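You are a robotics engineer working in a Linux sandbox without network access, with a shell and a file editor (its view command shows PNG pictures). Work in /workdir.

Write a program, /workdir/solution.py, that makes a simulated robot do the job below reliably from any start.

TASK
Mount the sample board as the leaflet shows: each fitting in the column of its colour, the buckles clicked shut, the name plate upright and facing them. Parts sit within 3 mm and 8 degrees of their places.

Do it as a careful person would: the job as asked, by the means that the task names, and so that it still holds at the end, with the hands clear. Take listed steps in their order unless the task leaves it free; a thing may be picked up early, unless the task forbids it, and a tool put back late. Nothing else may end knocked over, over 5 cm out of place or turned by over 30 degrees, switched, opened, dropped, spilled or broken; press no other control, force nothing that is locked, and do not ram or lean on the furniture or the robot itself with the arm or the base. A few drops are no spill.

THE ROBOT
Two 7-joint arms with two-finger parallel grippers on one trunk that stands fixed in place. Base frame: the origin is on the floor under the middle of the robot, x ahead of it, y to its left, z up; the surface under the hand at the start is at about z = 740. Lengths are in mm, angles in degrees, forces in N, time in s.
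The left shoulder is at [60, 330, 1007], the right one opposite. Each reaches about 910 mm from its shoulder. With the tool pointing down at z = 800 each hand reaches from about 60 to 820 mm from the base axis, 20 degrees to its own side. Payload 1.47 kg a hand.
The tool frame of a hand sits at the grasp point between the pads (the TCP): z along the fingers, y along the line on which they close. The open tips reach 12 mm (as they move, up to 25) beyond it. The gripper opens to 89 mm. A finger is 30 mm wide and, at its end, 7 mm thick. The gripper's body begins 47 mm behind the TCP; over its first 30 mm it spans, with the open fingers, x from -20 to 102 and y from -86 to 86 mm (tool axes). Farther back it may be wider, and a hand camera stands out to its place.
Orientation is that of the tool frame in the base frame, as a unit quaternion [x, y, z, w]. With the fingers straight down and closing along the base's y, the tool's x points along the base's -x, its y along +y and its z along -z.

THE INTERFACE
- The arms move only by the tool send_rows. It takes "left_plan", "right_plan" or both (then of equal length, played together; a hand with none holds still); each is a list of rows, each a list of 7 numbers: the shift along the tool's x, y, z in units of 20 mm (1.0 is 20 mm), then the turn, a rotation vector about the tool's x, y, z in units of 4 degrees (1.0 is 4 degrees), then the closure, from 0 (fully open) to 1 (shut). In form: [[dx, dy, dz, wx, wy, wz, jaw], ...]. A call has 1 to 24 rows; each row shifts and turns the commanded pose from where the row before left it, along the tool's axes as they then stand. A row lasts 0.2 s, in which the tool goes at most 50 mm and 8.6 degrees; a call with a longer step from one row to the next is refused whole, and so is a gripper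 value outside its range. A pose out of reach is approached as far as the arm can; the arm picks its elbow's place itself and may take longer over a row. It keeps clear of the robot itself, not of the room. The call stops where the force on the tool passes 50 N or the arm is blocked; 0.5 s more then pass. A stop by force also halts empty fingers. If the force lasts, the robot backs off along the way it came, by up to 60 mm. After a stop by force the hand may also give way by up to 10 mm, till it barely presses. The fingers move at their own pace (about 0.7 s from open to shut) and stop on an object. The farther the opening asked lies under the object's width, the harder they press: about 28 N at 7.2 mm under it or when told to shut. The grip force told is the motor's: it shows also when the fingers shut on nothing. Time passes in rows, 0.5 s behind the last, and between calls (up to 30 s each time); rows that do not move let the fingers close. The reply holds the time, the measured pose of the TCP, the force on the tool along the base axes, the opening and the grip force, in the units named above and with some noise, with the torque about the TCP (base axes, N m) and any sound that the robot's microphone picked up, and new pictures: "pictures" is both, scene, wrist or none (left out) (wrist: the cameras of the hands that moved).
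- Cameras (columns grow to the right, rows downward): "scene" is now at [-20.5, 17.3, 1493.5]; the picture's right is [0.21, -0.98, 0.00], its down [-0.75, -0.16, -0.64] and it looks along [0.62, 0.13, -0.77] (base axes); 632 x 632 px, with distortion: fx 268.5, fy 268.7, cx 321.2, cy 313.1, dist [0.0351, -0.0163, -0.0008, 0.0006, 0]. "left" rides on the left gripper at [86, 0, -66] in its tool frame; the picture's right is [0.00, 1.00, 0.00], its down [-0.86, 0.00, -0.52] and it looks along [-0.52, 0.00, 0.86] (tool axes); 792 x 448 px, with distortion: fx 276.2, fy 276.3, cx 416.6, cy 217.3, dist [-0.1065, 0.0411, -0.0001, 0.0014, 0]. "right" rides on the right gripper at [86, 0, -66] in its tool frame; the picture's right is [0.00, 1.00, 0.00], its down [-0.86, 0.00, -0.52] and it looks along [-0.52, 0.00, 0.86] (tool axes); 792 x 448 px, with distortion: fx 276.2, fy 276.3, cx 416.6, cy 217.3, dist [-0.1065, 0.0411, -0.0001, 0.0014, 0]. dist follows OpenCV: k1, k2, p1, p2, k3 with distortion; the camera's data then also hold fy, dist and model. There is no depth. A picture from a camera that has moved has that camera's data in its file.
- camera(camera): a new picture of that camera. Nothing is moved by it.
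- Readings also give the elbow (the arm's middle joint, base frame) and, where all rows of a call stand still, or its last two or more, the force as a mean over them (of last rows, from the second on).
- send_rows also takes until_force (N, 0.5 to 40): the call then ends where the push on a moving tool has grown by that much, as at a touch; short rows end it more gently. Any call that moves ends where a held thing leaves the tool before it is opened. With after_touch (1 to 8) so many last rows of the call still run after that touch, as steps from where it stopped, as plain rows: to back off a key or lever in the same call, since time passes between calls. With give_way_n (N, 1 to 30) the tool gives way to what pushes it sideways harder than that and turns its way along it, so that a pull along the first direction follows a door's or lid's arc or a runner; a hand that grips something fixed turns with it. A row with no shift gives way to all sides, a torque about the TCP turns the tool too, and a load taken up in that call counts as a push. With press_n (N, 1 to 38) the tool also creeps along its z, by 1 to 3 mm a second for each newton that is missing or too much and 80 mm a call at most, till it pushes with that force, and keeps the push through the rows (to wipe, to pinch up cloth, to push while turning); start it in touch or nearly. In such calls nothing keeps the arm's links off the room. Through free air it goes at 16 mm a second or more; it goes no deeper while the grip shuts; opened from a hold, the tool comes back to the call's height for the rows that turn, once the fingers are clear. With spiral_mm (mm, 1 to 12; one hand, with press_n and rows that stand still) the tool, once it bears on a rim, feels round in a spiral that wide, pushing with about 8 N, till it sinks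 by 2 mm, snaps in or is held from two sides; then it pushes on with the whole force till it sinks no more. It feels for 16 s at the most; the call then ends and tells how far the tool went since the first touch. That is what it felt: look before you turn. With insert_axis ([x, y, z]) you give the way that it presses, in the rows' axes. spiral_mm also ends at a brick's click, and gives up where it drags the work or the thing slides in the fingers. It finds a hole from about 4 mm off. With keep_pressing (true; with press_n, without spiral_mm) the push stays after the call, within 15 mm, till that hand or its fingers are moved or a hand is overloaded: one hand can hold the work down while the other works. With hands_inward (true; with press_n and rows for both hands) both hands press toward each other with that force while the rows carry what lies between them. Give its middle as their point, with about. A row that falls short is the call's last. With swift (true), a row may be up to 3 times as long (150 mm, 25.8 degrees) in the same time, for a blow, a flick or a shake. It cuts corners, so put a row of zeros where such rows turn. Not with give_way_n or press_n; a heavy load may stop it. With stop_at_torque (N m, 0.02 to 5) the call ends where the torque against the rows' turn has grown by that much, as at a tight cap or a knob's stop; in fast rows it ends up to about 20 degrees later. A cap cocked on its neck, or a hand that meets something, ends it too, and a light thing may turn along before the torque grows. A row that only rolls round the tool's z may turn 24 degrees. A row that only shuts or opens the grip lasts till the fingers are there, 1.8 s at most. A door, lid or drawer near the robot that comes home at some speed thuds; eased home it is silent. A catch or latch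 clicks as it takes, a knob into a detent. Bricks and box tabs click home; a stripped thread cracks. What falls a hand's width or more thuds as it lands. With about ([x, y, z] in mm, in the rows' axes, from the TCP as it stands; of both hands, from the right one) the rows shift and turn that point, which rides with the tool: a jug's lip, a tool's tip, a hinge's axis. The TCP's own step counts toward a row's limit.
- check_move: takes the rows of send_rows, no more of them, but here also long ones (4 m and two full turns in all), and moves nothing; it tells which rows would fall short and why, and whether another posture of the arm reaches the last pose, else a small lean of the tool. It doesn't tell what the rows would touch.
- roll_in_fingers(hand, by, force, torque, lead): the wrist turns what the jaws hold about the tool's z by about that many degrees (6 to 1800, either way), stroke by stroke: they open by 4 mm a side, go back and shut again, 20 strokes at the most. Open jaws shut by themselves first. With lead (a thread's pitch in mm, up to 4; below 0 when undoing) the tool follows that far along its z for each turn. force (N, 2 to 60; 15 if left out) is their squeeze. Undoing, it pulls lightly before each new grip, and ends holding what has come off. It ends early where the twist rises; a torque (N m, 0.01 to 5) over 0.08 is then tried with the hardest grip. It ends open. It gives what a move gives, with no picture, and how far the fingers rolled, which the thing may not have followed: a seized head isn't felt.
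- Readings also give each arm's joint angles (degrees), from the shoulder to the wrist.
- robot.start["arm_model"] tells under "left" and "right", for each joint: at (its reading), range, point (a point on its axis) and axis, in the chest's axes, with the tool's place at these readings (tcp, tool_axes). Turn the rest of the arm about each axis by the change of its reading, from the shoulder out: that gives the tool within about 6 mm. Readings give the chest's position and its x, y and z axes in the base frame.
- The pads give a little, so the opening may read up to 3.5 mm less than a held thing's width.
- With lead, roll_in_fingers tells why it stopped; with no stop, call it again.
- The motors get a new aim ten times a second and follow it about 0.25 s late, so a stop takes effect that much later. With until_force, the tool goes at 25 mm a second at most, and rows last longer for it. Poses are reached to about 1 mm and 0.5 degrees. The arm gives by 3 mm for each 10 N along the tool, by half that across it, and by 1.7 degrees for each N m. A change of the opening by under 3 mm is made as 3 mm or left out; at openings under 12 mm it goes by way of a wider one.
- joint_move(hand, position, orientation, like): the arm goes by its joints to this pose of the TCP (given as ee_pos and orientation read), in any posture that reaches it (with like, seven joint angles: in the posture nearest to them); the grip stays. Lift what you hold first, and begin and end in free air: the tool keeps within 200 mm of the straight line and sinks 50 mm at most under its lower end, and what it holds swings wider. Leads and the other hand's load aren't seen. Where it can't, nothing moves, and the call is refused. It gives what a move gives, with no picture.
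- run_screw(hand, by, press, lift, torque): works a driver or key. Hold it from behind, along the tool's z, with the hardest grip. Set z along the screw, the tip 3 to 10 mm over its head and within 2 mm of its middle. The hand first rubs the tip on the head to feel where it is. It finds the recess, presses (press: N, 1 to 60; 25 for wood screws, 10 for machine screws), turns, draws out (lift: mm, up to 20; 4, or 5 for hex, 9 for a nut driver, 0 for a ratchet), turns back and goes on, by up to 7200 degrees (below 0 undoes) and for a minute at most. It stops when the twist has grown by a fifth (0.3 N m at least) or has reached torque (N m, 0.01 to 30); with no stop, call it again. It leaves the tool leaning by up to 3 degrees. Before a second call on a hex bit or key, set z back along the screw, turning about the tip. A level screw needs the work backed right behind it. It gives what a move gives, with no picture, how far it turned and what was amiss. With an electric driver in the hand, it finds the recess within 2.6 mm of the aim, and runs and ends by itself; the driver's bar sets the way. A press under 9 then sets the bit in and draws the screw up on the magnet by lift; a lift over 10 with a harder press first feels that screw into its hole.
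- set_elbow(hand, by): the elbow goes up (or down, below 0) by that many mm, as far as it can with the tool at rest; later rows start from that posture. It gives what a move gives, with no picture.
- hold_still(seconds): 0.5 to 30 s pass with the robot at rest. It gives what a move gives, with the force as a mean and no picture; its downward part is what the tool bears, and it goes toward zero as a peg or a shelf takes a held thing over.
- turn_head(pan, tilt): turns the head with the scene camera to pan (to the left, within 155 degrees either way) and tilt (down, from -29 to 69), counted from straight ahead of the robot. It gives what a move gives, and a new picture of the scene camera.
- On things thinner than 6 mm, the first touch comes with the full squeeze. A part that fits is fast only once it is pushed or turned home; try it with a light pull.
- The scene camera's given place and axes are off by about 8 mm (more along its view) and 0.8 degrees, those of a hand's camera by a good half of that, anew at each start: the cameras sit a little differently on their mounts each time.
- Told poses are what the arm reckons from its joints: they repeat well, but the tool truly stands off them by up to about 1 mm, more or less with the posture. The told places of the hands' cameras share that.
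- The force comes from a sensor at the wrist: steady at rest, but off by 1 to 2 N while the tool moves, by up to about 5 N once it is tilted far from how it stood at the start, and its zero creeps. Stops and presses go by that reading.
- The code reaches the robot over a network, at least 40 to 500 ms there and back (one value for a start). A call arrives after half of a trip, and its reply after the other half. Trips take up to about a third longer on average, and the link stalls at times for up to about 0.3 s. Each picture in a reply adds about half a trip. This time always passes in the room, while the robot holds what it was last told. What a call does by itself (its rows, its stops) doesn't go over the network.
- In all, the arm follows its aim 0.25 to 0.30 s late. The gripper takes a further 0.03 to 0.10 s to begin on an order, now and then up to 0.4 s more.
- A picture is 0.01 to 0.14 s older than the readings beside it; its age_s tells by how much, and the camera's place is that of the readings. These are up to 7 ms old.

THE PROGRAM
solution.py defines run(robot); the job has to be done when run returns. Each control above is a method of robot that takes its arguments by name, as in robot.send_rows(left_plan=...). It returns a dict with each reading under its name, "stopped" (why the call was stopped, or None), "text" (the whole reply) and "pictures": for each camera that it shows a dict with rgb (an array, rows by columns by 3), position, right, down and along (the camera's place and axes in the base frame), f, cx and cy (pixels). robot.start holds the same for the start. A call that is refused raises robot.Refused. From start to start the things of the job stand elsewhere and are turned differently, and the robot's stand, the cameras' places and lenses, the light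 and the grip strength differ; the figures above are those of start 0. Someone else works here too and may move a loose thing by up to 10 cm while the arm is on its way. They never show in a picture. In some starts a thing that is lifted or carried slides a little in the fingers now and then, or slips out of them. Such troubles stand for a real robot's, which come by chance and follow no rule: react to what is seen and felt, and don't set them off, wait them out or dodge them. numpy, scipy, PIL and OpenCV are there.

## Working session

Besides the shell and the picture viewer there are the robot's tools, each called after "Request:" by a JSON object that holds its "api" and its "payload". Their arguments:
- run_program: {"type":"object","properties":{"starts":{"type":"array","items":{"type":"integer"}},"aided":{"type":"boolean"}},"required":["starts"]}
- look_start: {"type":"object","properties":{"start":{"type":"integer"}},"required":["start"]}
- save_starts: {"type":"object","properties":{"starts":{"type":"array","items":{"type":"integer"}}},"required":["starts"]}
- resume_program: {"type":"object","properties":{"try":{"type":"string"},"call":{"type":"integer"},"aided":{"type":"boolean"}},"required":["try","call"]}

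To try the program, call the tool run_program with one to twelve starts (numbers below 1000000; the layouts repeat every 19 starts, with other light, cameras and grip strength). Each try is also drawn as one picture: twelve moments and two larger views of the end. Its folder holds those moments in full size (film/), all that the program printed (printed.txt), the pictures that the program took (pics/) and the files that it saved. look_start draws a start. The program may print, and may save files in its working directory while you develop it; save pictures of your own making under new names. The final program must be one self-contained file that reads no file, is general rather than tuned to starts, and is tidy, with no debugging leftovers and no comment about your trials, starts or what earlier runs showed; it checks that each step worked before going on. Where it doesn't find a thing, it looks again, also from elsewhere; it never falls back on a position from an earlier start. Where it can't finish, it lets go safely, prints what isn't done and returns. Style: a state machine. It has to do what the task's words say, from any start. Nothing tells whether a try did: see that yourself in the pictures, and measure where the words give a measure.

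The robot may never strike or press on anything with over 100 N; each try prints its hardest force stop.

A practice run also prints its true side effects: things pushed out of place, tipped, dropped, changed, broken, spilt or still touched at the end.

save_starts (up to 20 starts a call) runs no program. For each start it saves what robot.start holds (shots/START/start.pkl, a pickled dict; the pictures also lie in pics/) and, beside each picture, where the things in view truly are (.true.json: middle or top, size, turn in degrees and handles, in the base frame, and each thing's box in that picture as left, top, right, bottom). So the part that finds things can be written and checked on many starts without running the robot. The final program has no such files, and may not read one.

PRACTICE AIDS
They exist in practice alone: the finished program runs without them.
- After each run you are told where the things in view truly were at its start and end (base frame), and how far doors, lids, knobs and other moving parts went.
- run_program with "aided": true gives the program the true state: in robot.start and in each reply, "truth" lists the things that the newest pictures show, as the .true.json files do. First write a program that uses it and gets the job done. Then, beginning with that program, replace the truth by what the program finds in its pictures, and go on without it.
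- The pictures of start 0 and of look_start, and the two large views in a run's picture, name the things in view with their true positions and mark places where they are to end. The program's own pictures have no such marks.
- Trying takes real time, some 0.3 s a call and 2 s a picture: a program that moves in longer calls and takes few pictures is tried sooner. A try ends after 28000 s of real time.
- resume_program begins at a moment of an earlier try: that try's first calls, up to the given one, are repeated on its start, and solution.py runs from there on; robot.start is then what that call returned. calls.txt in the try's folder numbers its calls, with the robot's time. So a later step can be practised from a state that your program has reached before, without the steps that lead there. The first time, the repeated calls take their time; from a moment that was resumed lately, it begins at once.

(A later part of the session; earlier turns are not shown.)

```bash
cd /workdir && cat src/e_world.py
```

```text
# ---------------------------------------------------------------- what is known of the table

LEAFLET_HALF_WIDTH, LEAFLET_HEIGHT, LEAFLET_LEAN = 215.0, 270.0, 0.52
ROUND = ('barrel lock', 'cord end')
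LOOKS_LOWER = {'barrel lock': 1.0, 'cord end': 0.2, 'name plate': 0.3}  # for their rounded edges
CELL = 5.0
CELLS = np.dstack(np.meshgrid(np.arange(100, 1150, CELL), np.arange(-950, 950, CELL), [TABLE_Z],
                              indexing='ij')).reshape(210, 380, 3)


class Grip:
    """A way to hold a part: the tool's pose in the part's frame."""

    def __init__(self, yaw, pitch, centre, width, tip_height, cost, rolls):
        turn = frame(yaw=yaw, pitch=pitch) @ DOWN
        low_side = np.sign(-turn[2, 0])
        tip = tip_depth(width - 1)
        over_centre = turn[:3, :3] @ (low_side * min(15, abs(pitch) / 2), 0, tip)
        lowest = turn[:3, :3] @ (low_side * 15, 0, tip)
        self.pose = shifted(turn, (centre[0] - over_centre[0], centre[1] - over_centre[1],
                                   tip_height - lowest[2]))
        self.width, self.pitch, self.cost = width, pitch, cost + abs(pitch) * 1.5
        self.rolls = rolls

    def settled(self, held):
        """A part's pose in the tool frame once the pads have centred and squared it."""
        planned = inv(self.pose)
        if not self.rolls:
            turn = to_twist(inv(held) @ planned)[5]
            held = held @ frame(yaw=turn)
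        return shifted(held, (0, planned[1, 3] - held[1, 3], 0))


def grips_for(kind, shape):
    depth, width, _ = shape.high - shape.low
    along, across = (90, 270), (0, 180)
    every = range(0, 360, 15)
    ways = {'name plate': [(along, (0, y), depth, 14, abs(y) / 5) for y in (0, -20, 20)],
            'barrel lock': [((yaw,), (0, 0), 16, 10, 3 * abs(np.sin(np.radians(yaw)))) for yaw in every],
            'cord end': [(every, (0, 0), 15.7, 1.8, 0)],
            'strap ring': [(across, (-4, 0), width, 1.5, 0), (along, (0, 0), depth, 1.5, 1)],
            'strap slider': [(across, (0, 0), width, 1.5, 1), (along, (0, 0), depth, 1.5, 0)],
            'buckle housing': [(across, (-3, 0), width, 2, 0), (along, (0, 0), depth, 2, 2)],
            'buckle prong': [(across, (-25.5, 0), width - 2, 2, 0)]}[kind]
    return [Grip(yaw, pitch, centre, size, tip, cost, kind in ROUND)
            for yaws, centre, size, tip, cost in ways for yaw in yaws
            for pitch in (0, -10, 10, -20, 20, -32, 32, -45, 45)]


def surface_points(outline, heights, spacing=4.0):
    """Points on and within the convex hull of an outline, at each of the heights."""
    hull = cv2.convexHull(np.float32(outline))
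    corners = hull[:, 0].astype(float)
    points = [row[:2] for row in edge_samples(corners, 0, 1, 0, spacing)] + list(corners)
    (x0, y0), (x1, y1) = corners.min(0), corners.max(0)
    points += [(x, y) for x in np.arange(x0 + 3, x1, 6) for y in np.arange(y0 + 3, y1, 6)
               if cv2.pointPolygonTest(hull, (float(x), float(y)), False) > 0]
    return np.array([(*point, z) for point in points for z in heights])


class Part:
    def __init__(self, kind, colour):
        self.kind, self.colour = kind, colour
        self.name = kind if colour == 'yellow' else f'{colour} {kind}'
        self.shape = SHAPES[kind](COLUMNS.get(colour, (0,))[0])
        self.place = place_on_board(kind, colour)
        self.grips = grips_for(kind, self.shape)
        self.cloud = surface_points(self.shape.points[:, :2], (self.shape.high[2], 1))
        self.turns = {'cord end': range(0, 360, 15), 'barrel lock': (0, 180),
                      'strap slider': (0, 180)}.get(kind, (0,))
        self.yaws = {'cord end': (0,), 'barrel lock': range(0, 180, 30), 'name plate': range(0, 180, 10),
                     'strap slider': range(0, 180, 12)}.get(kind, range(0, 360, 12))
        self.pose = self.last_seen = None
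        self.trust = 0.0
        self.facing = 0.0
        self.mounted = False

    def locate(self, pose, trust):
        self.pose, self.trust, self.last_seen = pose, trust, pose[:3, 3]

    def lose(self):
        self.pose, self.trust, self.facing = None, 0.0, 0.0

    @property
    def front_known(self):
        return self.facing > 0.2 or self.kind not in ('name plate', 'barrel lock')

    @property
    def middle(self):
        return apply(self.pose, self.shape.middle)


def resolution(view, point):
    """Pixels to the millimetre at a point."""
    return view.focal[0] / norm(np.asarray(point) - view.pose[:3, 3], axis=-1)


def colour_share(view, part, pose):
    """How much of the part's top shows in its colour, or None if it is not all in view."""
    points = apply(pose, part.shape.points)
    box = box_around(view, points, 2)
    if not view.lookup(~view.hand_mask(3), points, False).all():
        return None
    top = paint(view, part.shape, pose, box, 1)[..., 0] > 0.5
    return crop(view.classes[part.colour], box)[top].mean() if top.any() else None


def read_plate(view, pose):
    """The plate's pose with its lettering at -x, and how plainly the view shows that."""
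    sight = apply(inv(pose), view.pose[:3, 3]) - (0, 0, 16)
    side = np.sign(sight[0])
    y, z = np.meshgrid(np.arange(-44, 44.1, 0.5), np.arange(8, 24.1, 0.5))
    face = apply(pose, np.dstack([np.full_like(y, 5 * side), y, z]))
    pixels = view.project(face)
    area = abs(cv2.contourArea(np.float32([pixels[0, 0], pixels[0, -1], pixels[-1, -1], pixels[-1, 0]])))
    if area < 250 or not view.lookup(~view.hand_mask(3), face, False).all():
        return pose, 0.0
    light = cv2.remap(view.rgb[..., :2].sum(2), pixels.astype(np.float32), None, cv2.INTER_LINEAR)
    paper = (light[:3].mean(0) + light[-3:].mean(0)) / 2
    lettered = np.mean(1 - light[11:-11] / paper) > 0.1
    return (pose @ frame(yaw=180) if lettered == (side > 0) else pose), area


def read_lock(view, part, pose):
    """The lock's pose with its cross hole along x, and how plainly the view shows that."""
    sight = view.pose[:3, 3] - apply(pose, (0, 0, LOCK_HOLE_Z))
    toward = np.degrees(np.arctan2(sight[1], sight[0]))
    upright = frame(*pose[:3, 3], toward)
    angles = np.arange(-66, 66.1, 1.5)
    a, z = np.meshgrid(np.radians(angles), LOCK_HOLE_Z + np.array([-6, -5, -1, 0, 1, 4, 4.5]))
    skin = apply(upright, np.dstack([8 * np.cos(a), 8 * np.sin(a), z]))
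    slant = norm(sight[:2]) / norm(sight)
    plain = slant * resolution(view, pose[:3, 3])
    if slant < 0.35 or plain < 0.4:
        return pose, 0.0
    light = cv2.remap(view.rgb.max(2), view.project(skin).astype(np.float32), None, cv2.INTER_LINEAR)
    dark = gaussian_filter1d(1 - light[2:5].mean(0) / (light[[0, 1, 5, 6]].mean(0) + 1), 4)
    peak = np.argmax(dark)
    if dark[peak] < 0.15:
        return frame(*pose[:3, 3], toward + 90), 0.05 * plain
    weight = np.maximum(dark - dark[peak] / 2, 0) * (np.abs(angles - angles[peak]) < 35)
    aside = np.average(angles, weights=weight)
    return frame(*pose[:3, 3], toward + aside), plain * (1.0 if abs(aside) < 40 else 0.3)


class World:
    """The board, the parts and whatever else stands on the table."""

    def __init__(self):
        self.board = None
        self.parts = [Part('name plate', 'yellow')]
        self.parts += [Part(kind, colour) for kind in list(SHAPES)[1:] for colour in COLUMNS]
        self.held = None
        self.mat = np.zeros(CELLS.shape[:2], bool)
        self.seen = np.zeros(CELLS.shape[:2], bool)
        self.sharp = np.zeros(CELLS.shape[:2], bool)
        self.leaflet = None
        self.tall = self.clutter = np.zeros((0, 3))
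        self.board_points = np.vstack(
            [surface_points(outline, (height,)) for outline, _, height in holder_outlines()]
            + [np.array(edge_samples(rectangle(*np.outer(BOARD_HALF, (-1, 1)).ravel()), 0, 1, 0, 4))[:, :3]])

    @property
    def tall_things(self):
        return np.vstack([self.tall, self.clutter])

    def on_board(self, point, margin=0.0):
        return np.all(np.abs(apply(inv(self.board), point)[..., :2]) < BOARD_HALF + margin, -1)

    def level(self, point):
        return TABLE_Z + BOARD_THICKNESS * self.on_board(point)

    def target(self, part):
        return self.board @ part.place

    def cover_of_parts(self, view, parts, grow):
        return view.cover([apply(p.pose, p.shape.points) for p in parts if p.pose is not None], grow)

    def markings(self, view):
        """The mask of all on the board that is not its plain field."""
        def body(outline, z0, z1):
            return apply(self.board, [(x, y, z) for x, y in outline for z in (z0, z1)])

        bodies = [body(outline, 0, height) for outline, _, height in holder_outlines()]
        bodies += [body(label_outline(colour), 0, 0) for colour in COLUMNS]
        inner, outer = (rectangle(*np.outer(half, (-1, 1)).ravel()) for half in (FIELD_HALF, BOARD_HALF))
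        for i in range(4):
            for t in np.arange(0, 1, 0.1):
                ends = [line[i - 1] + u * (line[i] - line[i - 1]) for line in (inner, outer) for u in (t, t + 0.1)]
                bodies.append(np.vstack([body(ends, 0, 0), body(ends[2:], -BOARD_THICKNESS, 0)
                                         if self.faces_camera(view, outer[i - 1], outer[i]) else body(ends, 0, 0)]))
        return view.cover(bodies, 3) | self.cover_of_parts(view, [p for p in self.parts if p.mounted], 4)

    def faces_camera(self, view, a, b):
        eye = apply(inv(self.board), view.pose[:3, 3])[:2]
        return (eye - a) @ np.array([b[1] - a[1], a[0] - b[0]]) > 0

    def map_table(self, view):
        free = ~view.hand_mask(8)
        shown = view.lookup(free, CELLS, False) & (resolution(view, CELLS) > 0.3)
        shown &= (CELLS - view.pose[:3, 3]) @ view.pose[:3, 2] > 0.5 * norm(CELLS - view.pose[:3, 3], axis=-1)
        mat = cv2.morphologyEx(view.classes['mat'].astype(np.uint8), cv2.MORPH_OPEN, np.ones((3, 3), np.uint8))
        self.mat |= shown & (view.lookup(mat, CELLS) > 0)
        self.seen |= shown
        self.sharp |= shown & (resolution(view, CELLS) > 0.75)

    def table_top(self):
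        """The mask of the table's cells."""
        _, labels, stats, _ = cv2.connectedComponentsWithStats(
            cv2.morphologyEx(self.mat.astype(np.uint8), cv2.MORPH_OPEN, np.ones((5, 5), np.uint8)))
        top = np.zeros(self.mat.shape, np.uint8)
        if len(stats) > 1:
            biggest = (labels == 1 + np.argmax(stats[1:, 4])).astype(np.uint8)
            cv2.fillConvexPoly(top, cv2.convexHull(cv2.findNonZero(biggest)), 1)
        return top > 0

    def find_leaflet(self):
        """Finds the leaflet's lower edge: a straight end of the mat, with mat on both sides."""
        state = np.where(self.mat, -1.0, 1.0) * self.seen * ~self.on_board(CELLS, 3)
        half = int(LEAFLET_HALF_WIDTH / CELL)
        kernel = np.zeros((9, 2 * half + 13), np.float32)
        kernel[:4, 6:-6], kernel[5:, 6:-6] = -1, 1
        kernel[5:, :5] = kernel[5:, -5:] = -4
        best = (0.0, None)
        for yaw in np.arange(-40, 40.1, 1.0):
            x, y = np.meshgrid(np.arange(100, 450, CELL), np.arange(-600, 600, CELL), indexing='ij')
            axes = self.board @ frame(yaw=yaw)
            spots = apply(axes, np.dstack([x, y, 0 * x]))
            cells = ((spots[..., 1::-1] - CELLS[0, 0, 1::-1]) / CELL).astype(np.float32)
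            fit = cv2.filter2D(cv2.remap(state.astype(np.float32), cells, None, cv2.INTER_LINEAR), -1,
                               kernel / np.abs(kernel).sum(), borderType=cv2.BORDER_CONSTANT)
            index = np.unravel_index(np.argmax(fit), fit.shape)
            if fit[index] > best[0]:
                best = (fit[index], frame(*spots[index][:2], TABLE_Z, heading(axes)))
        if best[0] > 0.5:
            self.leaflet = best[1]
            y, z = np.meshgrid(np.linspace(-1, 1, 55) * LEAFLET_HALF_WIDTH, np.arange(0, LEAFLET_HEIGHT + 1, 9))
            front = np.c_[z.ravel() * LEAFLET_LEAN, y.ravel(), z.ravel()]
            ends = front[np.abs(front[:, 1]) == LEAFLET_HALF_WIDTH]
            back = ends * (-1, 1, 1) + (2 * LEAFLET_HEIGHT * LEAFLET_LEAN, 0, 0)
            self.tall = apply(self.leaflet, np.vstack([front, back]))
        return best[0]

    def find_clutter(self):
        """Marks what else stands on the table, and the walls that may stand around it."""
        top = self.table_top()
        odd = ~grown(~top, 2) & self.seen & ~self.mat & ~self.on_board(CELLS, 15)
        for part in self.parts:
            if part.pose is not None:
                odd &= norm(CELLS[..., :2] - part.middle[:2], axis=-1) > norm(part.shape.high[:2]) + 10
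        if self.leaflet is not None:
            local = apply(inv(self.leaflet), CELLS)
            odd &= (local[..., 0] < -10) | (np.abs(local[..., 1]) > LEAFLET_HALF_WIDTH + 60)
        odd = cv2.morphologyEx(odd.astype(np.uint8), cv2.MORPH_OPEN, np.ones((7, 7), np.uint8)) > 0
        fence = grown(top, 9) & ~grown(top, 8) & (CELLS[..., 0] > CELLS[top][:, 0].min() + 20)
        self.clutter = np.vstack([CELLS[odd][::3] + (0, 0, 100)]
                                 + [CELLS[fence][::3] + (0, 0, z) for z in (100, 200, 300)])

    def obstacles(self, without):
        """Points on the board and on the parts, but for one."""
        return np.vstack([apply(self.board, self.board_points)]
                         + [apply(p.pose, p.cloud) for p in self.parts
                            if p.pose is not None and p is not without])

    def refine(self, view, part, pose, rounds=4, board=None):
        """Fits a part that lies about at pose; returns the pose and the fit's score."""
        backdrop = [(HOLDERS, self.board if board is None else board)] * int(self.on_board(pose[:3, 3], 30))
        freedoms = ON_A_LEVEL[:2] if part.kind in ROUND else ON_A_LEVEL
        sag = LOOKS_LOWER.get(part.kind, 0.6)
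        pose, score = fit_shape(view, part.shape, raised(pose, -sag), freedoms, backdrop, rounds)
        return raised(pose, sag), score

    def sight_board(self, view, hidden):
        """The board's pose as this view has it, or None. Follows the board if it has slid."""
        hidden = hidden | view.hand_mask(6) | self.cover_of_parts(view, self.parts, 4)
        board, share = fit_board(view, self.board, hidden, (6, 4, 2.5, 1.5), (1.0, 0.15))
        if share < 0.55:
            yaws = heading(self.board) + np.arange(-20, 21, 2)
            rough, _ = spot_board(view, self.board[2, 3], self.board[:2, 3], 110, yaws, 0.7)
            board, share = fit_board(view, rough, hidden, (10, 7, 4, 2.5, 1.5), (3.0, 0.4))
        note('board', difference(board, self.board), share)
        if share < 0.4:
            return None
        level = frame(*board[:2, 3], self.board[2, 3], heading(board))
        slid = difference(level, self.board)
        if norm(slid[:2]) > 1.8 or abs(slid[5]) > 0.4:
            for part in self.parts:
                if part.pose is not None and self.on_board(part.pose[:3, 3]):
                    part.pose = level @ inv(self.board) @ part.pose
            self.board = level
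        return board

    def record(self, view, part, pose, trust):
        """Notes where a part lies, and which way it faces as far as that shows."""
        if part.pose is None or norm(part.pose[:3, 3] - pose[:3, 3]) > 4 or (
                part.kind == 'name plate' and abs(wrap(2 * (heading(pose) - heading(part.pose)))) > 10):
            part.facing = 0.0
        if part.kind in ('name plate', 'barrel lock'):
            turned, plain = read_plate(view, pose) if part.kind == 'name plate' else read_lock(view, part, pose)
            if plain >= part.facing:
                pose, part.facing = turned, plain
            elif part.kind == 'barrel lock':
                pose = frame(*pose[:3, 3], heading(part.pose))
            elif abs(wrap(heading(pose) - heading(part.pose))) > 90:
                pose = pose @ frame(yaw=180)
        part.locate(pose, trust)

    def track(self, view, part):
        """Looks for a part where it was; true if it is there."""
        pose, score = self.refine(view, part, part.pose, 6)
        share = colour_share(view, part, pose)
        if score < 0.85 or (share or 0) < 0.5 or norm(difference(pose, part.pose)[:3]) > 6:
            return False
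        self.record(view, part, pose, resolution(view, pose[:3, 3]))
        return True

    def revisit(self, view, part):
        """Takes in a view that is aimed at one part."""
        there = self.track(view, part)
        if not there:
            part.lose()
        self.observe(view, part if there else None)

    def observe(self, view, sure=None):
        """Brings the loose parts' poses up to date from a view, but for the one that is sure."""
        loose = [p for p in self.parts if not p.mounted and p is not self.held and p is not sure]
        for part in loose:
            if part.pose is not None and resolution(view, part.middle) > 0.6:
                share = colour_share(view, part, part.pose)
                if share is not None and share < 0.1 and not self.hidden(view, part):
                    part.lose()
        ignore = self.markings(view) | self.cover_of_parts(view, [sure] if sure else [], 3)
        for blob in find_blobs(view, ignore):
            spot = view.at_height(blob.centre, TABLE_Z + 12)[0]
            parts = [p for p in loose if p.colour == blob.colour]
            if parts and resolution(view, spot) > 0.55:
                self.explain(blob, parts, spot)

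    def hidden(self, view, part):
        """Whether the leaflet or the plate may stand between the camera and a part."""
        bodies = [self.tall] if len(self.tall) else []
        bodies += [apply(p.pose, p.shape.points) for p in self.parts[:1] if p.pose is not None and p is not part]
        return view.lookup(view.cover(bodies, 2), [part.middle], False)[0]

    def explain(self, blob, parts, spot):
        view = blob.view
        sharpness = resolution(view, spot)
        here = [p for p in parts if p.pose is not None
                and norm(view.project(p.middle) - blob.centre) < 10 * sharpness]
        for part in here:
            if part.trust > 0.9 * sharpness and blob.match(part.shape, part.pose, 2)[0] > 0.93:
                return self.record(view, part, part.pose, part.trust)
        trials = identify(blob, [(p.shape, np.eye(4), p.yaws) for p in parts], self.level(spot))
        scores = []
        for i in np.argsort([-score for score, _ in trials])[:2]:
            score, pose = trials[i]
            if score > 0.7 and score > max(trial[0] for trial in trials) - 0.06:
                pose, _ = self.refine(view, parts[i], pose, 3)
                scores.append((blob.match(parts[i].shape, pose, 1)[0], parts[i], pose))
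        scores.sort(key=lambda entry: -entry[0])
        if not scores or scores[0][0] < 0.88:
            return None
        score, part, pose = scores[0]
        lead = score - scores[1][0] if len(scores) > 1 else 0.06
        trust = sharpness * np.clip(lead / 0.03, 0.3, 1) * np.clip((score - 0.86) / 0.08, 0.3, 1)
        if trust > max([p.trust for p in here if p is not part] + [0.8 * part.trust]):
            for other in here:
                if other is not part:
                    other.lose()
            self.record(view, part, pose, trust)
        return None


def clearance(tool, opening, points, load=None):
    """The least distance from the gripper and its load (points in the tool frame) to those
    points that are higher than its tips."""
    points = points[norm(points[:, :2] - tool[:2, 3], axis=1) < 330]
    tips = apply(tool, [(x, 0, tip_depth(opening)) for x in (-15, 15)])[:, 2].min()
    local = apply(inv(tool), points[points[:, 2] > tips - 0.5])
    local = local[(np.abs(local[:, 0] - 25) < 120) & (np.abs(local[:, 1]) < 120)]
    if not len(local):
        return 30.0
    boxes = finger_boxes(opening) + BODY_BOXES
    if load is not None:
        boxes.append(np.c_[load.min(0), load.max(0)].ravel())
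    boxes = np.array(boxes)[:, None]
    gaps = np.maximum(np.maximum(boxes[..., ::2] - local, local - boxes[..., 1::2]), 0)
    return min(30.0, np.sqrt((gaps ** 2).sum(-1).min()))
```

```bash
cd /workdir && cat src/f_plan.py src/z_debug.py build.py; cat dev/x_plug.py; cat dev/lg.py
```

```text
# ---------------------------------------------------------------- planning

SLIDE_IN = 31.0


class Move:
    """One pick and one putting down of a part."""

    def __init__(self, hand, grip, opening, goal, mounts, cost):
        self.hand, self.grip, self.opening = hand, grip, opening
        self.goal, self.mounts, self.cost = goal, mounts, cost


class Planner:
    def __init__(self, world, hands):
        self.world, self.hands = world, hands

    def room(self, tool, opening, points):
        """The clearance at a tool pose and what its tightness costs."""
        gap = min(clearance(tool, opening, points), clearance(tool, opening, self.world.tall) - 5)
        cost = 0.8 * max(0, 7 - gap) + 0.3 * max(0, 20 - clearance(tool, opening, self.world.tall))
        return gap, cost + 3 * max(0, 8 - clearance(tool, opening, self.world.clutter))

    def pick(self, hand, part, pose, grip, points):
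        """The opening to come down with and the cost, or None if this grip can't be had."""
        tool = pose @ grip.pose
        if not (hand.reaches(tool) and hand.reaches(raised(tool, 25))):
            return None
        options = []
        for play in (6.0, 4.0, 2.5):
            opening = grip.width + 2 * play + 2 * (part.kind == 'buckle prong')
            gap, cost = self.room(tool, opening, points)
            if gap >= 1.0:
                options.append((cost + 0.5 * (6 - play), opening))
            if gap >= 7:
                break
        return min(options, default=None)

    def put(self, hand, part, goal, grip, points, mounts):
        """The cost of putting a part down at goal, or None if it can't be done."""
        tool = goal @ grip.pose
        tools = [tool]
        if mounts and part.kind == 'buckle prong':
            tools.append(goal @ frame(-SLIDE_IN) @ grip.pose)
        if not all(hand.reaches(t) and hand.reaches(raised(t, 25)) for t in tools):
            return None
        gap, cost = self.room(tool, grip.width + 7, points)
        away = 1 + tool[:3, 0] @ self.world.board[:3, 0]
        return cost + away * mounts if gap >= 1.0 else None

    def mounting(self, part, pose, points, shunned, limit=np.inf):
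        """The cheapest move from pose straight to the part's place."""
        best = None
        goals = [self.world.target(part) @ frame(yaw=turn) for turn in part.turns]
        puts = {}
        for grip in sorted(part.grips, key=lambda g: g.cost):
            for hand in self.hands:
                base = grip.cost + shunned.get((hand, grip), 0)
                if base >= limit or (grip.pitch and part.kind == 'buckle prong'):
                    continue
                tool = pose @ grip.pose
                if not hand.reaches(tool):
                    continue
                ways = []
                for goal in goals:
                    key = (hand, grip.width, tuple(np.round((goal @ grip.pose)[:3].ravel(), 2) + 0.0))
                    if key not in puts:
                        puts[key] = self.put(hand, part, goal, grip, points, True)
                    if puts[key] is not None:
                        swing = abs(hand.winding(goal @ grip.pose) - hand.winding(tool))
                        ways.append((base + puts[key] + swing / 200, goal))
                cost, goal = min(ways, key=lambda way: way[0], default=(np.inf, None))
                cost += 0.5 * hand.parked + abs(hand.winding(tool) - hand.winding(hand.aim)) / 400
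                picked = self.pick(hand, part, pose, grip, points) if cost < limit else None
                if picked and cost + picked[0] < limit:
                    limit = cost + picked[0]
                    best = Move(hand, grip, picked[1], goal, True, limit)
        return best

    def free_spots(self, part, points):
        """Poses at which a part can be left for a while, with room for the fingers round it."""
        world = self.world
        local = apply(inv(world.board), CELLS)
        field = (np.abs(local[..., 0] + 50) < 60) & (np.abs(local[..., 1]) < FIELD_HALF[1] - 4)
        mat = world.mat & ~grown(~world.table_top(), 3) & ~world.on_board(CELLS, 12)
        taken = np.zeros(field.shape, bool)
        standing = np.vstack([points[points[:, 2] > world.level(points) + 3], world.tall, world.clutter])
        cells = np.rint((standing[:, :2] - CELLS[0, 0, :2]) / CELL).astype(int)
        cells = cells[np.all((cells >= 0) & (cells < taken.shape), 1)]
        taken[cells[:, 0], cells[:, 1]] = True
        free = (field & ~grown(taken, 1)) | (mat & ~grown(taken, 3))
        spots = []
        for yaw in (0, 90, 180, 270):
            turn = frame(yaw=heading(world.board) + yaw)
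            reach = np.ceil(np.abs(apply(turn, part.shape.points)[:, :2]).max(0) / CELL).astype(int)
            fits = cv2.erode(free.astype(np.uint8), np.ones(2 * reach + 1, np.uint8)) > 0
            for cell in CELLS[::3, ::3][fits[::3, ::3]]:
                spots.append(shifted(turn, (cell[0], cell[1], world.level(cell))))
        return spots

    def relay(self, part, points, shunned, limit):
        """The cheapest move to a spot from which the part can be mounted."""
        picks = []
        for grip in sorted(part.grips, key=lambda g: g.cost):
            for hand in self.hands:
                base = grip.cost + shunned.get((hand, grip), 0) + 8
                if base < min([limit] + [entry[0] + 4 for entry in picks]):
                    picked = self.pick(hand, part, part.pose, grip, points)
                    if picked:
                        picks.append((base + picked[0], hand, grip, picked[1]))
        picks.sort(key=lambda entry: entry[0])
        if not picks or picks[0][0] >= limit:
            return None
        target = self.world.target(part)
        upright = frame(*target[:2, 3], TABLE_Z + 45) @ DOWN
        mounter = max(self.hands, key=lambda hand: hand.spare_reach(upright))

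        def detour(spot):
            over = frame(*spot[:2, 3], TABLE_Z + 45) @ DOWN
            short = sum(max(0, 40 - hand.spare_reach(over)) for hand in (picks[0][1], mounter))
            return (norm(spot[:2, 3] - part.pose[:2, 3]) + norm(spot[:2, 3] - target[:2, 3]) + 10 * short
                    + abs(wrap(heading(spot) - heading(target))) / 3)

        best = None
        for spot in sorted(self.free_spots(part, points), key=detour)[:120:3]:
            for cost, hand, grip, opening in picks[:12]:
                put = self.put(hand, part, spot, grip, points, False) if cost < limit else None
                if put is not None and cost + put < limit:
                    onward = self.mounting(part, spot, points, {}, limit - cost - put)
                    if onward:
                        limit = cost + put + onward.cost
                        best = Move(hand, grip, opening, spot, False, limit)
                    break
            if best and best.cost < picks[0][0] + 4:
                break
        return best

    def plan(self, part, shunned):
        points = self.world.obstacles(part)
        direct = self.mounting(part, part.pose, points, shunned)
        return self.relay(part, points, shunned, direct.cost if direct else np.inf) or direct

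    def route(self, hand, goal):
        """Poses to swing through from the hand's pose to goal, round whatever is tall."""
        start, tall = hand.aim, self.world.tall_things
        opening = JAW_SPAN * (1 - hand.jaw) if hand.load is None else hand.opening
        wanted = min(20, *(clearance(pose, opening, tall, hand.load) - 1 for pose in (start, goal)))
        options = []
        for back in (0, 60, 130, 220):
            limit = max(start[0, 3] - back, goal[0, 3] - back, 330)
            way = [hand.within_reach(hand.downward((limit, *pose[1:3, 3]), np.clip(hand.winding(pose), 10, 340)))
                   for pose in (start, goal) if pose[0, 3] > limit] + [goal]
            gap = min(clearance(pose, opening, tall, hand.load)
                      for a, b in zip([start] + way, way) for pose in hand.arc(a, b))
            options.append((gap, way))
            if gap >= wanted:
                break
        return max(options, key=lambda option: option[0])[1]

    def viewpoint(self, hand, point, height, windings):
        """A tool pose at about this height with the point well in the camera's view."""
        tall = self.world.tall_things
        inward = apply(self.world.board, (-200, 0, 0))[:2] - point[:2]
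        for back in range(0, 300, 30):
            for winding in windings:
                spot = np.array([*(point[:2] + back * inward / (norm(inward) + 1)), height])
                outward = (spot - hand.shoulder) * (1, 1, 0)
                spot += outward / norm(outward) * max(0, 240 - norm(outward))
                spot = hand.within_reach(frame(*spot) @ DOWN)[:3, 3]
                pose = hand.downward(spot, winding)
                if hand.reaches(pose) and clearance(pose, JAW_SPAN, tall) >= 29:
                    return pose
        return None

    def side_view(self, part):
        """The hand and the pose from which its camera faces a part's front or back most squarely."""
        tall = self.world.tall_things
        options = [(0.0, None, None)]
        for hand, turn in itertools.product(self.hands, range(0, 360, 30)):
            pose = frame(*part.pose[:2, 3], CARRY_Z + 15, heading(part.pose) + turn) @ frame(-30) @ DOWN
            pose = hand.within_reach(pose)
            if hand.reaches(pose) and clearance(pose, JAW_SPAN, tall) >= 15:
                sight = apply(inv(part.pose) @ pose, CAMERA_AT)
                options.append((abs(sight[0]) / norm(sight[:2]) / norm(sight), hand, pose))
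        return max(options, key=lambda option: option[0])[1:]


import pickle, time, traceback
np.set_printoptions(precision=2, suppress=True, linewidth=220)
LOG = {'views': [], 'notes': []}
def note(*a):
    print('   ', *[np.round(to_twist(x), 2) if isinstance(x, np.ndarray) and x.shape == (4, 4) else round(float(x), 3) if isinstance(x, (float, np.floating)) else x for x in a])
class Spy:
    def __init__(s, r): s.r = r; s.start = r.start; s.Refused = r.Refused; s.n = 0; s.truth = None
    def __getattr__(s, k):
        def call(**kw):
            s.n += 1; rep = getattr(s.r, k)(**kw)
            if rep.get('truth'): s.truth = rep['truth']
            st = rep.get('stopped')
            LOG.setdefault('calls',{})[s.n]=(k,kw,{a:b for a,b in rep.items() if a not in ('pictures','truth','text')})
            if st and 'as much as was asked' not in st: print('    STOP', s.n, k, st[:260])
            if 'fell short' in rep.get('text', '') or 'out of reach' in rep.get('text', ''): print('    SHORT', s.n, rep['text'][:300])
            snd = [l for l in rep.get('text', '').split('\n') if 'sound' in l or 'heard' in l]
            if snd: print('    SOUND', s.n, snd)
            return rep
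        return call
_look = Hand.look
def _dlook(self):
    v = _look(self); J = JOB
    LOG['views'].append(dict(call=self.robot.n, hand=self.name, state=J.state_name, told=v.told, mount=self.mount, tool=v.tool, opening=v.opening, board=J.world.board,
        part=J.part.name if J.part else None, held=J.held if J.world.held else None, truth=self.robot.truth,
        parts={p.name: (p.pose, p.mounted) for p in J.world.parts}))
    return v
Hand.look = _dlook
def snapshot(J):
    w=J.world
    return dict(board=w.board, leaflet=w.leaflet, tall=w.tall.astype('f'), clutter=w.clutter.astype('f'), maps=[np.packbits(m) for m in (w.mat,w.seen,w.sharp)],
        parts=[{k:v for k,v in p.__dict__.items() if k not in ('shape','grips','cloud','place','turns','yaws')} for p in w.parts], attempts=[J.attempts[p] for p in w.parts],
        hands=[dict(lift=h.lift,mount=h.mount,jaw=h.jaw,aim=h.aim,parked=h.parked) for h in J.hands],
        start={k:J.robot.start[k] for k in ('arm_model','chest position')})
def restore(J,S):
    w=J.world; w.board,w.leaflet,w.tall,w.clutter=S['board'],S['leaflet'],S['tall'],S['clutter']
    w.mat,w.seen,w.sharp=[np.unpackbits(m)[:w.mat.size].reshape(w.mat.shape)>0 for m in S['maps']]
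    for p,d,a in zip(w.parts,S['parts'],S['attempts']): p.__dict__.update(d); J.attempts[p]=a
    for h,d in zip(J.hands,S['hands']): h.__dict__.update(d)
def run(robot):
    global JOB
    robot = Spy(robot)
    if SNAP: robot.start=dict(robot.start,**SNAP['start']); robot.n=SNAP['call']
    J = JOB = Job(robot); state = J.clear_arms; LOG['snaps']={}
    if SNAP: restore(J,SNAP); state=J.choose
    try:
        if SETUP: state=SETUP(J) or state
        while state:
            J.state_name = state.__name__; t0 = time.process_time(); n0 = robot.n
            if J.state_name=='choose':
                LOG['snaps'][n0]=dict(snapshot(J),call=n0)
            nxt = state(); R = J.hands[0].readings
            h = J.move.hand if J.move else J.hands[0]
            if J.state_name != 'choose':
                print(f"[{n0}-{robot.n}] t={R['time_s']:.0f} cpu={time.process_time()-t0:.1f} {J.state_name} {J.part.name if J.part else ''} {h.name} J={np.round(R[h.name+'_joint angles']).astype(int).tolist()}")
            if J.state_name == 'approach' and J.move:
                m = J.move; note('plan', 'mounts' if m.mounts else f'RELAY {m.goal[:3,3]}', 'cost', m.cost, 'gripyaw', round(split_turn(m.grip.pose)[0]), 'pitch', m.grip.pitch, 'open', m.opening, 'facing', J.part.facing, None if J.part.pose is None else J.part.pose)
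            if J.state_name == 'survey':
                note('board', J.world.board, 'leaflet', J.world.leaflet, 'clutter', len(J.world.clutter))
                for hd in J.hands: note(hd.name, hd.mount, hd.lift)
                for p in J.world.parts: note(p.name, None if p.pose is None else np.r_[p.pose[:3, 3], heading(p.pose)], p.trust, p.facing)
                LOG['maps'] = (J.world.mat.copy(), J.world.seen.copy(), J.world.clutter, J.world.tall)
            if STOP_AT and STOP_AT(J): break
            state = nxt
    except Exception:
        print(traceback.format_exc())
    pickle.dump(LOG, open('log.pkl', 'wb'))
SNAP = SETUP = None
STOP_AT = None
import sys,glob,pickle,base64,zlib,re
fs=sorted(glob.glob('/workdir/src/[a-y]_*.py'))
s=''.join(open(f).read() for f in fs)
if 'final' not in sys.argv:
    s+=open('/workdir/src/z_debug.py').read()
    for a in sys.argv[1:]:
        m=re.fullmatch(r'(\d+):(\d+)',a)
        if m:
            S=pickle.load(open(glob.glob(f'/workdir/runs/{int(m[1]):03d}_*')[0]+'/log.pkl','rb'))['snaps'][int(m[2])]
            a='import base64,zlib\nSNAP=pickle.loads(zlib.decompress(base64.b64decode(%r)))'%base64.b64encode(zlib.compress(pickle.dumps(S)))
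        s+=a+'\n'
else:
    s=''.join(l for l in s.splitlines(True) if not l.lstrip().startswith('note('))
open('/workdir/solution.py','w').write(s); compile(s,'solution.py','exec'); print(len(s.splitlines()),'lines')
def slide_in(self):
    part, hand = self.part, self.move.hand
    view, board = self.sight()
    housing = next(p for p in self.world.parts if p.kind == 'buckle housing' and p.colour == part.colour)
    seen, score = self.world.refine(view, housing, board @ inv(self.world.board) @ housing.pose, 5, board)
    note('housing', to_twist(inv(board @ housing.place) @ seen), score)
    goal = seen @ inv(housing.place) @ part.place
    tool = goal @ frame(-SLIDE_IN) @ inv(self.held)
    hand.go(raised(tool, 14)); hand.feel((0,0,-13),3,2)
    note('down', difference(hand.tool, tool), hand.force)
    for k in range(30):
        hand.heard=''
        hand.follow([shifted(hand.aim, goal[:3,0]*1.6)]); hand.follow([hand.aim]*2)
        note(k, difference(hand.tool, goal @ inv(self.held))[:3], 'aim', difference(hand.aim, goal @ inv(self.held))[0], hand.readings[hand.name+'_mean force'], hand.opening, [l for l in hand.heard.split('\n') if 'click' in l])
    self.sight()
    return None
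Job.slide_in=slide_in
def SETUP(J):
    for p in J.world.parts:
        if p.name=='orange buckle housing': J.attempts[p]=99
import sys,glob,json,pickle,time
exec(''.join(open(f).read() for f in sorted(glob.glob('/workdir/src/[a-g]_*.py'))))
np.set_printoptions(precision=2,suppress=True,linewidth=200)
def note(*a): print(*a)
def rundir(n): return glob.glob(f'/workdir/runs/{int(n):03d}_*')[0]
def loadlog(n):
    L=pickle.load(open(rundir(n)+'/log.pkl','rb'))
    fs=[f[:-4] for f in glob.glob(rundir(n)+'/pics/*.png') if '/000_' not in f and 'scene' not in f]
    fs.sort(key=lambda f:int(f.split('/')[-1].split('_')[0]))
    for e,f in zip(L['views'],fs[max(0,len(fs)-len(L['views'])):]): e['file']=f
    return L
def getview(n,e):
    b=e['file']
    p=json.load(open(b+'.json')); p['rgb']=cv2.imread(b+'.png')[...,::-1]
    v=View(p,e['mount'],e['tool'],e['opening']); v.told=e['told']; v.pose=v.told@e['mount']; return v
W0=World(); PART={p.name:p for p in W0.parts}
def overlay(v,things,c,half=60,z=3,label=''):
    c=np.clip(np.array(c).astype(int),half,v.size-half); box=np.r_[c-half,c+half]
    big=cv2.resize(crop(v.rgb,box),None,fx=z,fy=z,interpolation=cv2.INTER_CUBIC)
    v2=View.__new__(View); v2.__dict__.update(v.__dict__); v2.focal=v.focal*z; v2.centre=(v.centre+.5)*z-.5
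    for (S,P),col in zip(things,[(0,255,255),(255,0,0),(0,255,0),(255,255,0)]):
        s=paint(v2,S,P,box*z,1)[...,:3]@np.float32([1,.6,.3]); e=cv2.Laplacian(s,cv2.CV_32F)<-0.2
        big[e]=big[e]*0.45+np.array(col)*0.55
    big=np.ascontiguousarray(np.clip(big,0,255).astype(np.uint8)); cv2.putText(big,label,(2,12),0,0.45,(255,255,0),1)
    return big
def sheet(tiles,cols=4,out='v/a.png'):
    tiles=list(tiles)
    while len(tiles)%cols: tiles.append(tiles[0]*0)
    cv2.imwrite('/workdir/'+out,np.vstack([np.hstack(tiles[i:i+cols]) for i in range(0,len(tiles),cols)])[...,::-1])
```

```bash
cd /workdir && cat src/g_job.py; ls; ls runs 2>/dev/null
```

```text
# ---------------------------------------------------------------- the job

SEARCH = [(0, 0), (1.1, 0), (-1.1, 0), (0, 1.1), (0, -1.1),
          (1.1, 1.1), (-1.1, 1.1), (-1.1, -1.1), (1.1, -1.1), (2.3, 0), (-2.3, 0)]


class Job:
    """The state machine. Each state is a method that returns the next one."""

    def __init__(self, robot):
        self.robot = robot
        readings = dict(robot.start)
        self.hands = [Hand(robot, name, readings) for name in ('left', 'right')]
        self.world = World()
        self.planner = Planner(self.world, self.hands)
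        self.part = self.move = self.held = None
        self.attempts = {part: 0 for part in self.world.parts}
        self.shunned = {}

    def run(self):
        state = self.clear_arms
        while state:
            state = state()

    # -- shared steps

    def travel(self, hand, goal):
        """Takes a hand up, across and down to goal; true if it got there."""
        for other in self.hands:
            if other is not hand:
                self.park(other)
        return self.cross(hand, goal)

    def cross(self, hand, goal):
        rise = CARRY_Z - hand.aim[2, 3]
        if rise > 1 and not hand.go(raised(hand.aim, min(rise, 25)),
                                    hand.within_reach(raised(hand.aim, rise))):
            return False
        over = hand.within_reach(raised(goal, max(0, CARRY_Z - goal[2, 3])))
        if not all(hand.swing(pose) for pose in self.planner.route(hand, over)):
            return False
        return norm(difference(goal, over)) < 0.5 or hand.go(goal)

    def park(self, hand):
        if not hand.parked:
            hand.parked = self.cross(hand, hand.resting_pose())

    def nearest_hand(self, point):
        return min(self.hands, key=lambda hand: norm((hand.shoulder - point)[:2]) + 60 * hand.parked)

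    def look_at(self, hand, point, height, windings):
        """A view of a point from above, or None if the hand can't get one."""
        pose = self.planner.viewpoint(hand, point, height, windings)
        hand.jaw = 0.0
        return hand.look() if pose is not None and self.travel(hand, pose) else None

    # -- setting up

    def clear_arms(self):
        self.first_views = [hand.view_of(self.robot.start['pictures'][hand.name]) for hand in self.hands]
        for hand in self.hands:
            rest = hand.resting_pose()
            way = rest[:3, 3] - hand.aim[:3, 3]
            count = int(norm(way) / 40) + 1
            hand.follow([shifted(hand.aim, way * (i + 1) / count * (1, 0.5, 1)) for i in range(count)])
            hand.parked = hand.swing(rest)
        return self.find_board

    def find_board(self):
        top = TABLE_Z + BOARD_THICKNESS
        views = self.first_views + [View(self.robot.start['pictures']['scene'])]
        for pan in (0, 25, -25, None):
            found = [spot_board(view, top, (520, 0), 330, range(-45, 46, 5)) for view in views]
            board, score = max(found, key=lambda entry: entry[1])
            if score > 0.55:
                self.world.board = board
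                return self.calibrate
            if pan is not None:
                views = [View(self.robot.turn_head(pan=pan, tilt=55)['pictures']['scene'])]
        return self.finish

    def touch_board(self, hand):
        """Feels the height of the board's plain field with the finger tips."""
        spot = apply(self.world.board, (-72, 48 * hand.side, 0))
        hand.jaw = 1 - 22 / JAW_SPAN
        self.travel(hand, hand.downward((*spot[:2], CARRY_Z), 30))
        if hand.feel((0, 0, -110), 4, 5):
            hand.go(raised(hand.aim, 5))
            if hand.feel((0, 0, -10), 3, 1):
                change = spot[2] + tip_depth(hand.opening) - hand.tool[2, 3]
                hand.lift += change
                hand.aim = raised(hand.aim, change)

    def calibrate(self):
        """Finds each camera's true mount from views of the board all round."""
        world, boards, views = self.world, [], []
        for hand in self.hands:
            self.touch_board(hand)
            own, sightings = [], []
            for winding, x, y, height in ((15, -30, 40, 900), (95, -40, -40, 930), (175, -20, 0, 880),
                                          (255, -40, 50, 930), (335, 10, -40, 890)):
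                view = self.look_at(hand, apply(world.board, (x, y, 0)), height, [winding])
                if view is None:
                    continue
                yaw = heading(world.board)
                rough, _ = spot_board(view, world.board[2, 3], world.board[:2, 3], 40, yaw + np.arange(-4, 5, 2), 0.7)
                board, share = fit_board(view, rough, view.hand_mask(25), (14, 10, 7, 4, 2.5, 1.5), (15, 1.0))
                own.append(view)
                if share > 0.5:
                    sightings.append((view.told, inv(view.pose) @ board))
            if len(sightings) < 3:
                return self.finish
            hand.mount, world.board, _ = solve_mount(sightings, world.board)
            boards.append(world.board)
            first = self.first_views[self.hands.index(hand)]
            first.told = raised(first.told, hand.lift)
            for view in own + [first]:
                view.pose = view.told @ hand.mount
                world.map_table(view)
                views.append(view)
            world.find_leaflet()
            world.find_clutter()
        world.board = nudged(boards[0], difference(boards[1], boards[0]) / 2)
        for view in views:
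            world.observe(view)
        return self.survey

    def unseen_points(self, focus):
        """The middles of those patches of the table that no view has shown sharply, nearest first."""
        world = self.world
        wanted = world.table_top() & ~world.sharp
        wanted &= np.min([norm(CELLS - hand.shoulder * (1, 1, 0) - (0, 0, TABLE_Z), axis=-1)
                          for hand in self.hands], 0) < 860
        if world.leaflet is not None:
            local = apply(inv(world.leaflet), CELLS)
            wanted &= (local[..., 0] < 0) | (np.abs(local[..., 1]) > LEAFLET_HALF_WIDTH + 20)
        share = cv2.blur(wanted.astype(np.float32), (21, 21))
        points = CELLS[::8, ::8][share[::8, ::8] > 0.45]
        return points[np.argsort(norm(points - focus, axis=1))]

    def sweep(self, focus, windings, done):
        """Looks over the table, outward from focus, till done() or all of it has been seen."""
        for _ in range(30):
            points = self.unseen_points(focus)
            if done() or not len(points):
                break
            view = self.look_at(self.nearest_hand(points[0]), points[0], 950, windings)
            self.world.sharp |= norm(CELLS - points[0], axis=-1) < 90
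            if view is not None:
                self.world.map_table(view)
                self.world.observe(view)
                self.world.find_clutter()

    def survey(self):
        for hand in self.hands[::-1]:
            self.sweep(np.array([500, 900 * hand.side, TABLE_Z]), (15, 335, 60),
                       lambda: not np.any(hand.side * self.unseen_points(np.zeros(3))[:, 1] > 0))
        self.world.find_leaflet()
        self.world.find_clutter()
        return self.choose

    # -- one part

    def choose(self):
        """Takes up the leaflet's next part."""
        todo = [part for part in self.world.parts if not part.mounted and self.attempts[part] < 12]
        if not todo:
            return self.finish
        if todo[0] is not self.part:
            self.shunned = {}
            for part in self.world.parts:
                part.trust *= 0.8
        self.part = todo[0]
        self.attempts[self.part] += 1
        if self.part.pose is None:
            return self.search
        return self.approach if self.part.front_known else self.find_front

    def find_front(self):
        """Looks at the plate or a lock from the side, for its lettering or its cross hole."""
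        hand, pose = self.planner.side_view(self.part)
        if hand is not None and self.travel(hand, pose):
            self.world.revisit(hand.look(), self.part)
        if self.part.pose is None or not (self.part.front_known or self.attempts[self.part] > 2):
            return self.choose
        return self.approach

    def search(self):
        part, world = self.part, self.world
        focus = world.board[:3, 3] if part.last_seen is None else part.last_seen
        world.sharp[:] = False
        turn = self.attempts[part] * 100 % 300
        self.sweep(focus, (15 + turn, 15), lambda: part.pose is not None)
        return self.choose

    def approach(self):
        """Comes over the part and looks at it once more."""
        part, world = self.part, self.world
        for _ in range(4):
            move = self.move = self.planner.plan(part, self.shunned)
            if move is None:
                self.attempts[part] += 3
                part.lose()
                return self.choose
            hand = move.hand
            tool = part.pose @ move.grip.pose
            hover = hand.within_reach(raised(tool, CARRY_Z - tool[2, 3]))
            hand.jaw = 1 - max(move.opening, 60) / JAW_SPAN
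            if not self.travel(hand, hover):
                return self.shun()
            world.revisit(hand.look(), part)
            if part.pose is None:
                return self.choose
            miss = difference(part.pose @ move.grip.pose, tool)
            picked = self.planner.pick(hand, part, part.pose, move.grip, world.obstacles(part))
            if picked and norm(miss[:3]) < 8 and abs(miss[5]) < 12:
                move.opening = picked[1]
                return self.grasp
        return self.choose

    def shun(self):
        key = (self.move.hand, self.move.grip)
        self.shunned[key] = self.shunned.get(key, 0) + 6
        return self.choose

    def holding(self):
        return -4.5 < self.move.hand.opening - self.move.grip.width < 2

    def grasp(self):
        part, move, hand = self.part, self.move, self.move.hand
        tool = part.pose @ move.grip.pose
        hand.jaw = 1 - move.opening / JAW_SPAN
        above = raised(tool, max(25, part.shape.high[2] - move.grip.pose[2, 3] + 38))
        if not hand.go(hand.within_reach(above)):
            return self.shun()
        if hand.feel(tool[:3, 3] - hand.aim[:3, 3], 5, 3):
            hand.go(hand.within_reach(above))
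            return self.shun()
        hand.set_opening(0)
        if not self.holding():
            hand.set_opening(move.opening)
            hand.go(hand.within_reach(above))
            return self.shun()
        self.held = move.grip.settled(inv(hand.tool) @ part.pose)
        note('grasped', hand.opening, move.grip.width, difference(hand.tool @ self.held, part.pose), difference(hand.tool, tool), hand.force)
        note('', hand.look() and '')
        hand.load = apply(self.held, part.shape.points)
        self.world.held = part
        part.pose = None
        return self.carry

    def dropped(self):
        hand = self.move.hand
        print(f'The {self.part.name} slipped out of the fingers.')
        self.world.held = hand.load = None
        self.part.lose()
        self.part.last_seen = hand.tool[:3, 3]
        return self.choose

    def carry(self):
        part, move, hand = self.part, self.move, self.move.hand
        goal = move.goal
        if move.mounts and part.kind == 'buckle prong':
            goal = goal @ frame(-SLIDE_IN)
        height = HOLDER_HEIGHT[part.kind] + 6 if move.mounts else 6
        tool = raised(goal, height) @ inv(self.held)
        self.travel(hand, hand.within_reach(raised(tool, 20)))
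        if self.holding():
            hand.feel(tool[:3, 3] - hand.aim[:3, 3], 5, 4)
        if not self.holding():
            return self.dropped()
        if not move.mounts:
            return self.set_down
        return self.slide_in if part.kind == 'buckle prong' else self.seat

    def sight(self):
        """A view from just above the board, and the board's pose in it."""
        hand = self.move.hand
        view = hand.look()
        board = self.world.sight_board(view, view.cover([apply(hand.tool, hand.load)], 6))
        return view, self.world.board if board is None else board

    def let_go(self, pose):
        hand = self.move.hand
        hand.set_opening(self.move.grip.width + 7 + 2 * (self.part.kind == 'buckle prong'))
        self.world.held = hand.load = None
        self.part.locate(pose, 1.0)
        hand.go(raised(hand.aim, 25))

    def set_down(self):
        hand = self.move.hand
        bottom = (hand.tool @ self.held)[2, 3]
        hand.feel((0, 0, self.move.goal[2, 3] - bottom - 2), 3, 1.2)
        self.let_go(frame(*(hand.tool @ self.held)[:2, 3], self.move.goal[2, 3], heading(hand.tool @ self.held)))
        return self.choose

    def seat(self):
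        """Lowers the part over its holder, trying a little to each side where it meets the rim."""
        part, hand = self.part, self.move.hand
        local = inv(self.world.board) @ self.move.goal
        _, board = self.sight()
        for aside in SEARCH:
            tool = board @ local @ inv(self.held) @ frame(*aside)
            hand.go(raised(tool, HOLDER_HEIGHT[part.kind] + 2.5))
            hand.feel((0, 0, -HOLDER_HEIGHT[part.kind] - 4.5), 3, 1.2)
            note('seated', aside, difference(hand.tool, tool), hand.force, hand.opening)
            if not self.holding():
                return self.dropped()
            if hand.tool[2, 3] - tool[2, 3] < 2:
                self.let_go(self.world.board @ local)
                return self.verify
            hand.go(raised(tool, HOLDER_HEIGHT[part.kind] + 2.5))
        return self.finish

    def slide_in(self):
        part, hand = self.part, self.move.hand
        view, board = self.sight()
        housing = next(p for p in self.world.parts if p.kind == 'buckle housing' and p.colour == part.colour)
        shift = board @ inv(self.world.board)
        seen, score = fit_shape(view, housing.shape, shift @ housing.pose, ON_A_LEVEL, [(HOLDERS, board)])
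        note('housing', to_twist(inv(board @ housing.place) @ seen), score)
        goal = seen @ inv(housing.place) @ part.place
        tool = goal @ frame(-SLIDE_IN) @ inv(self.held)
        hand.align(raised(tool, 3), 0.3, 0.5)
        hand.feel((0, 0, -5), 3, 1.0)
        note('down', difference(hand.tool, tool), hand.force)
        hand.heard = ''
        hand.feel(goal[:3, 0] * (SLIDE_IN + 6), 25, 1.6)
        note('pushed', difference(hand.tool, goal @ inv(self.held)), hand.force, hand.heard[:1500])
        hand.heard = ''
        hand.feel(goal[:3, 0] * -5, 5, 0.7)
        note('pulled', difference(hand.tool, goal @ inv(self.held)), hand.force, hand.heard[:300])
        self.let_go(self.move.goal)
        return self.verify

    def verify(self):
        part, hand, world = self.part, self.move.hand, self.world
        hand.go(hand.within_reach(raised(hand.aim, 20)))
        view = hand.look()
        board = world.sight_board(view, False)
        board = world.board if board is None else board
        expected = board @ inv(world.board) @ part.pose
        pose, score = world.refine(view, part, expected, 5, board)
        note('verify', to_twist(inv(expected) @ pose), score)
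        part.pose = world.board @ inv(board) @ pose
        part.mounted = True
        return self.choose

    def finish(self):
        for hand in self.hands:
            self.park(hand)
        missing = [part.name for part in self.world.parts if not part.mounted]
        print('Not mounted: ' + ', '.join(missing) if missing else 'The board is mounted.')


def run(robot):
    Job(robot).run()
build.py
dev
pics
runs
shots
solution.py
src
start0
v
002_start0
003_start0
004_start0
005_start0
006_start0
007_start0
008_start0
009_start0
010_start0
```

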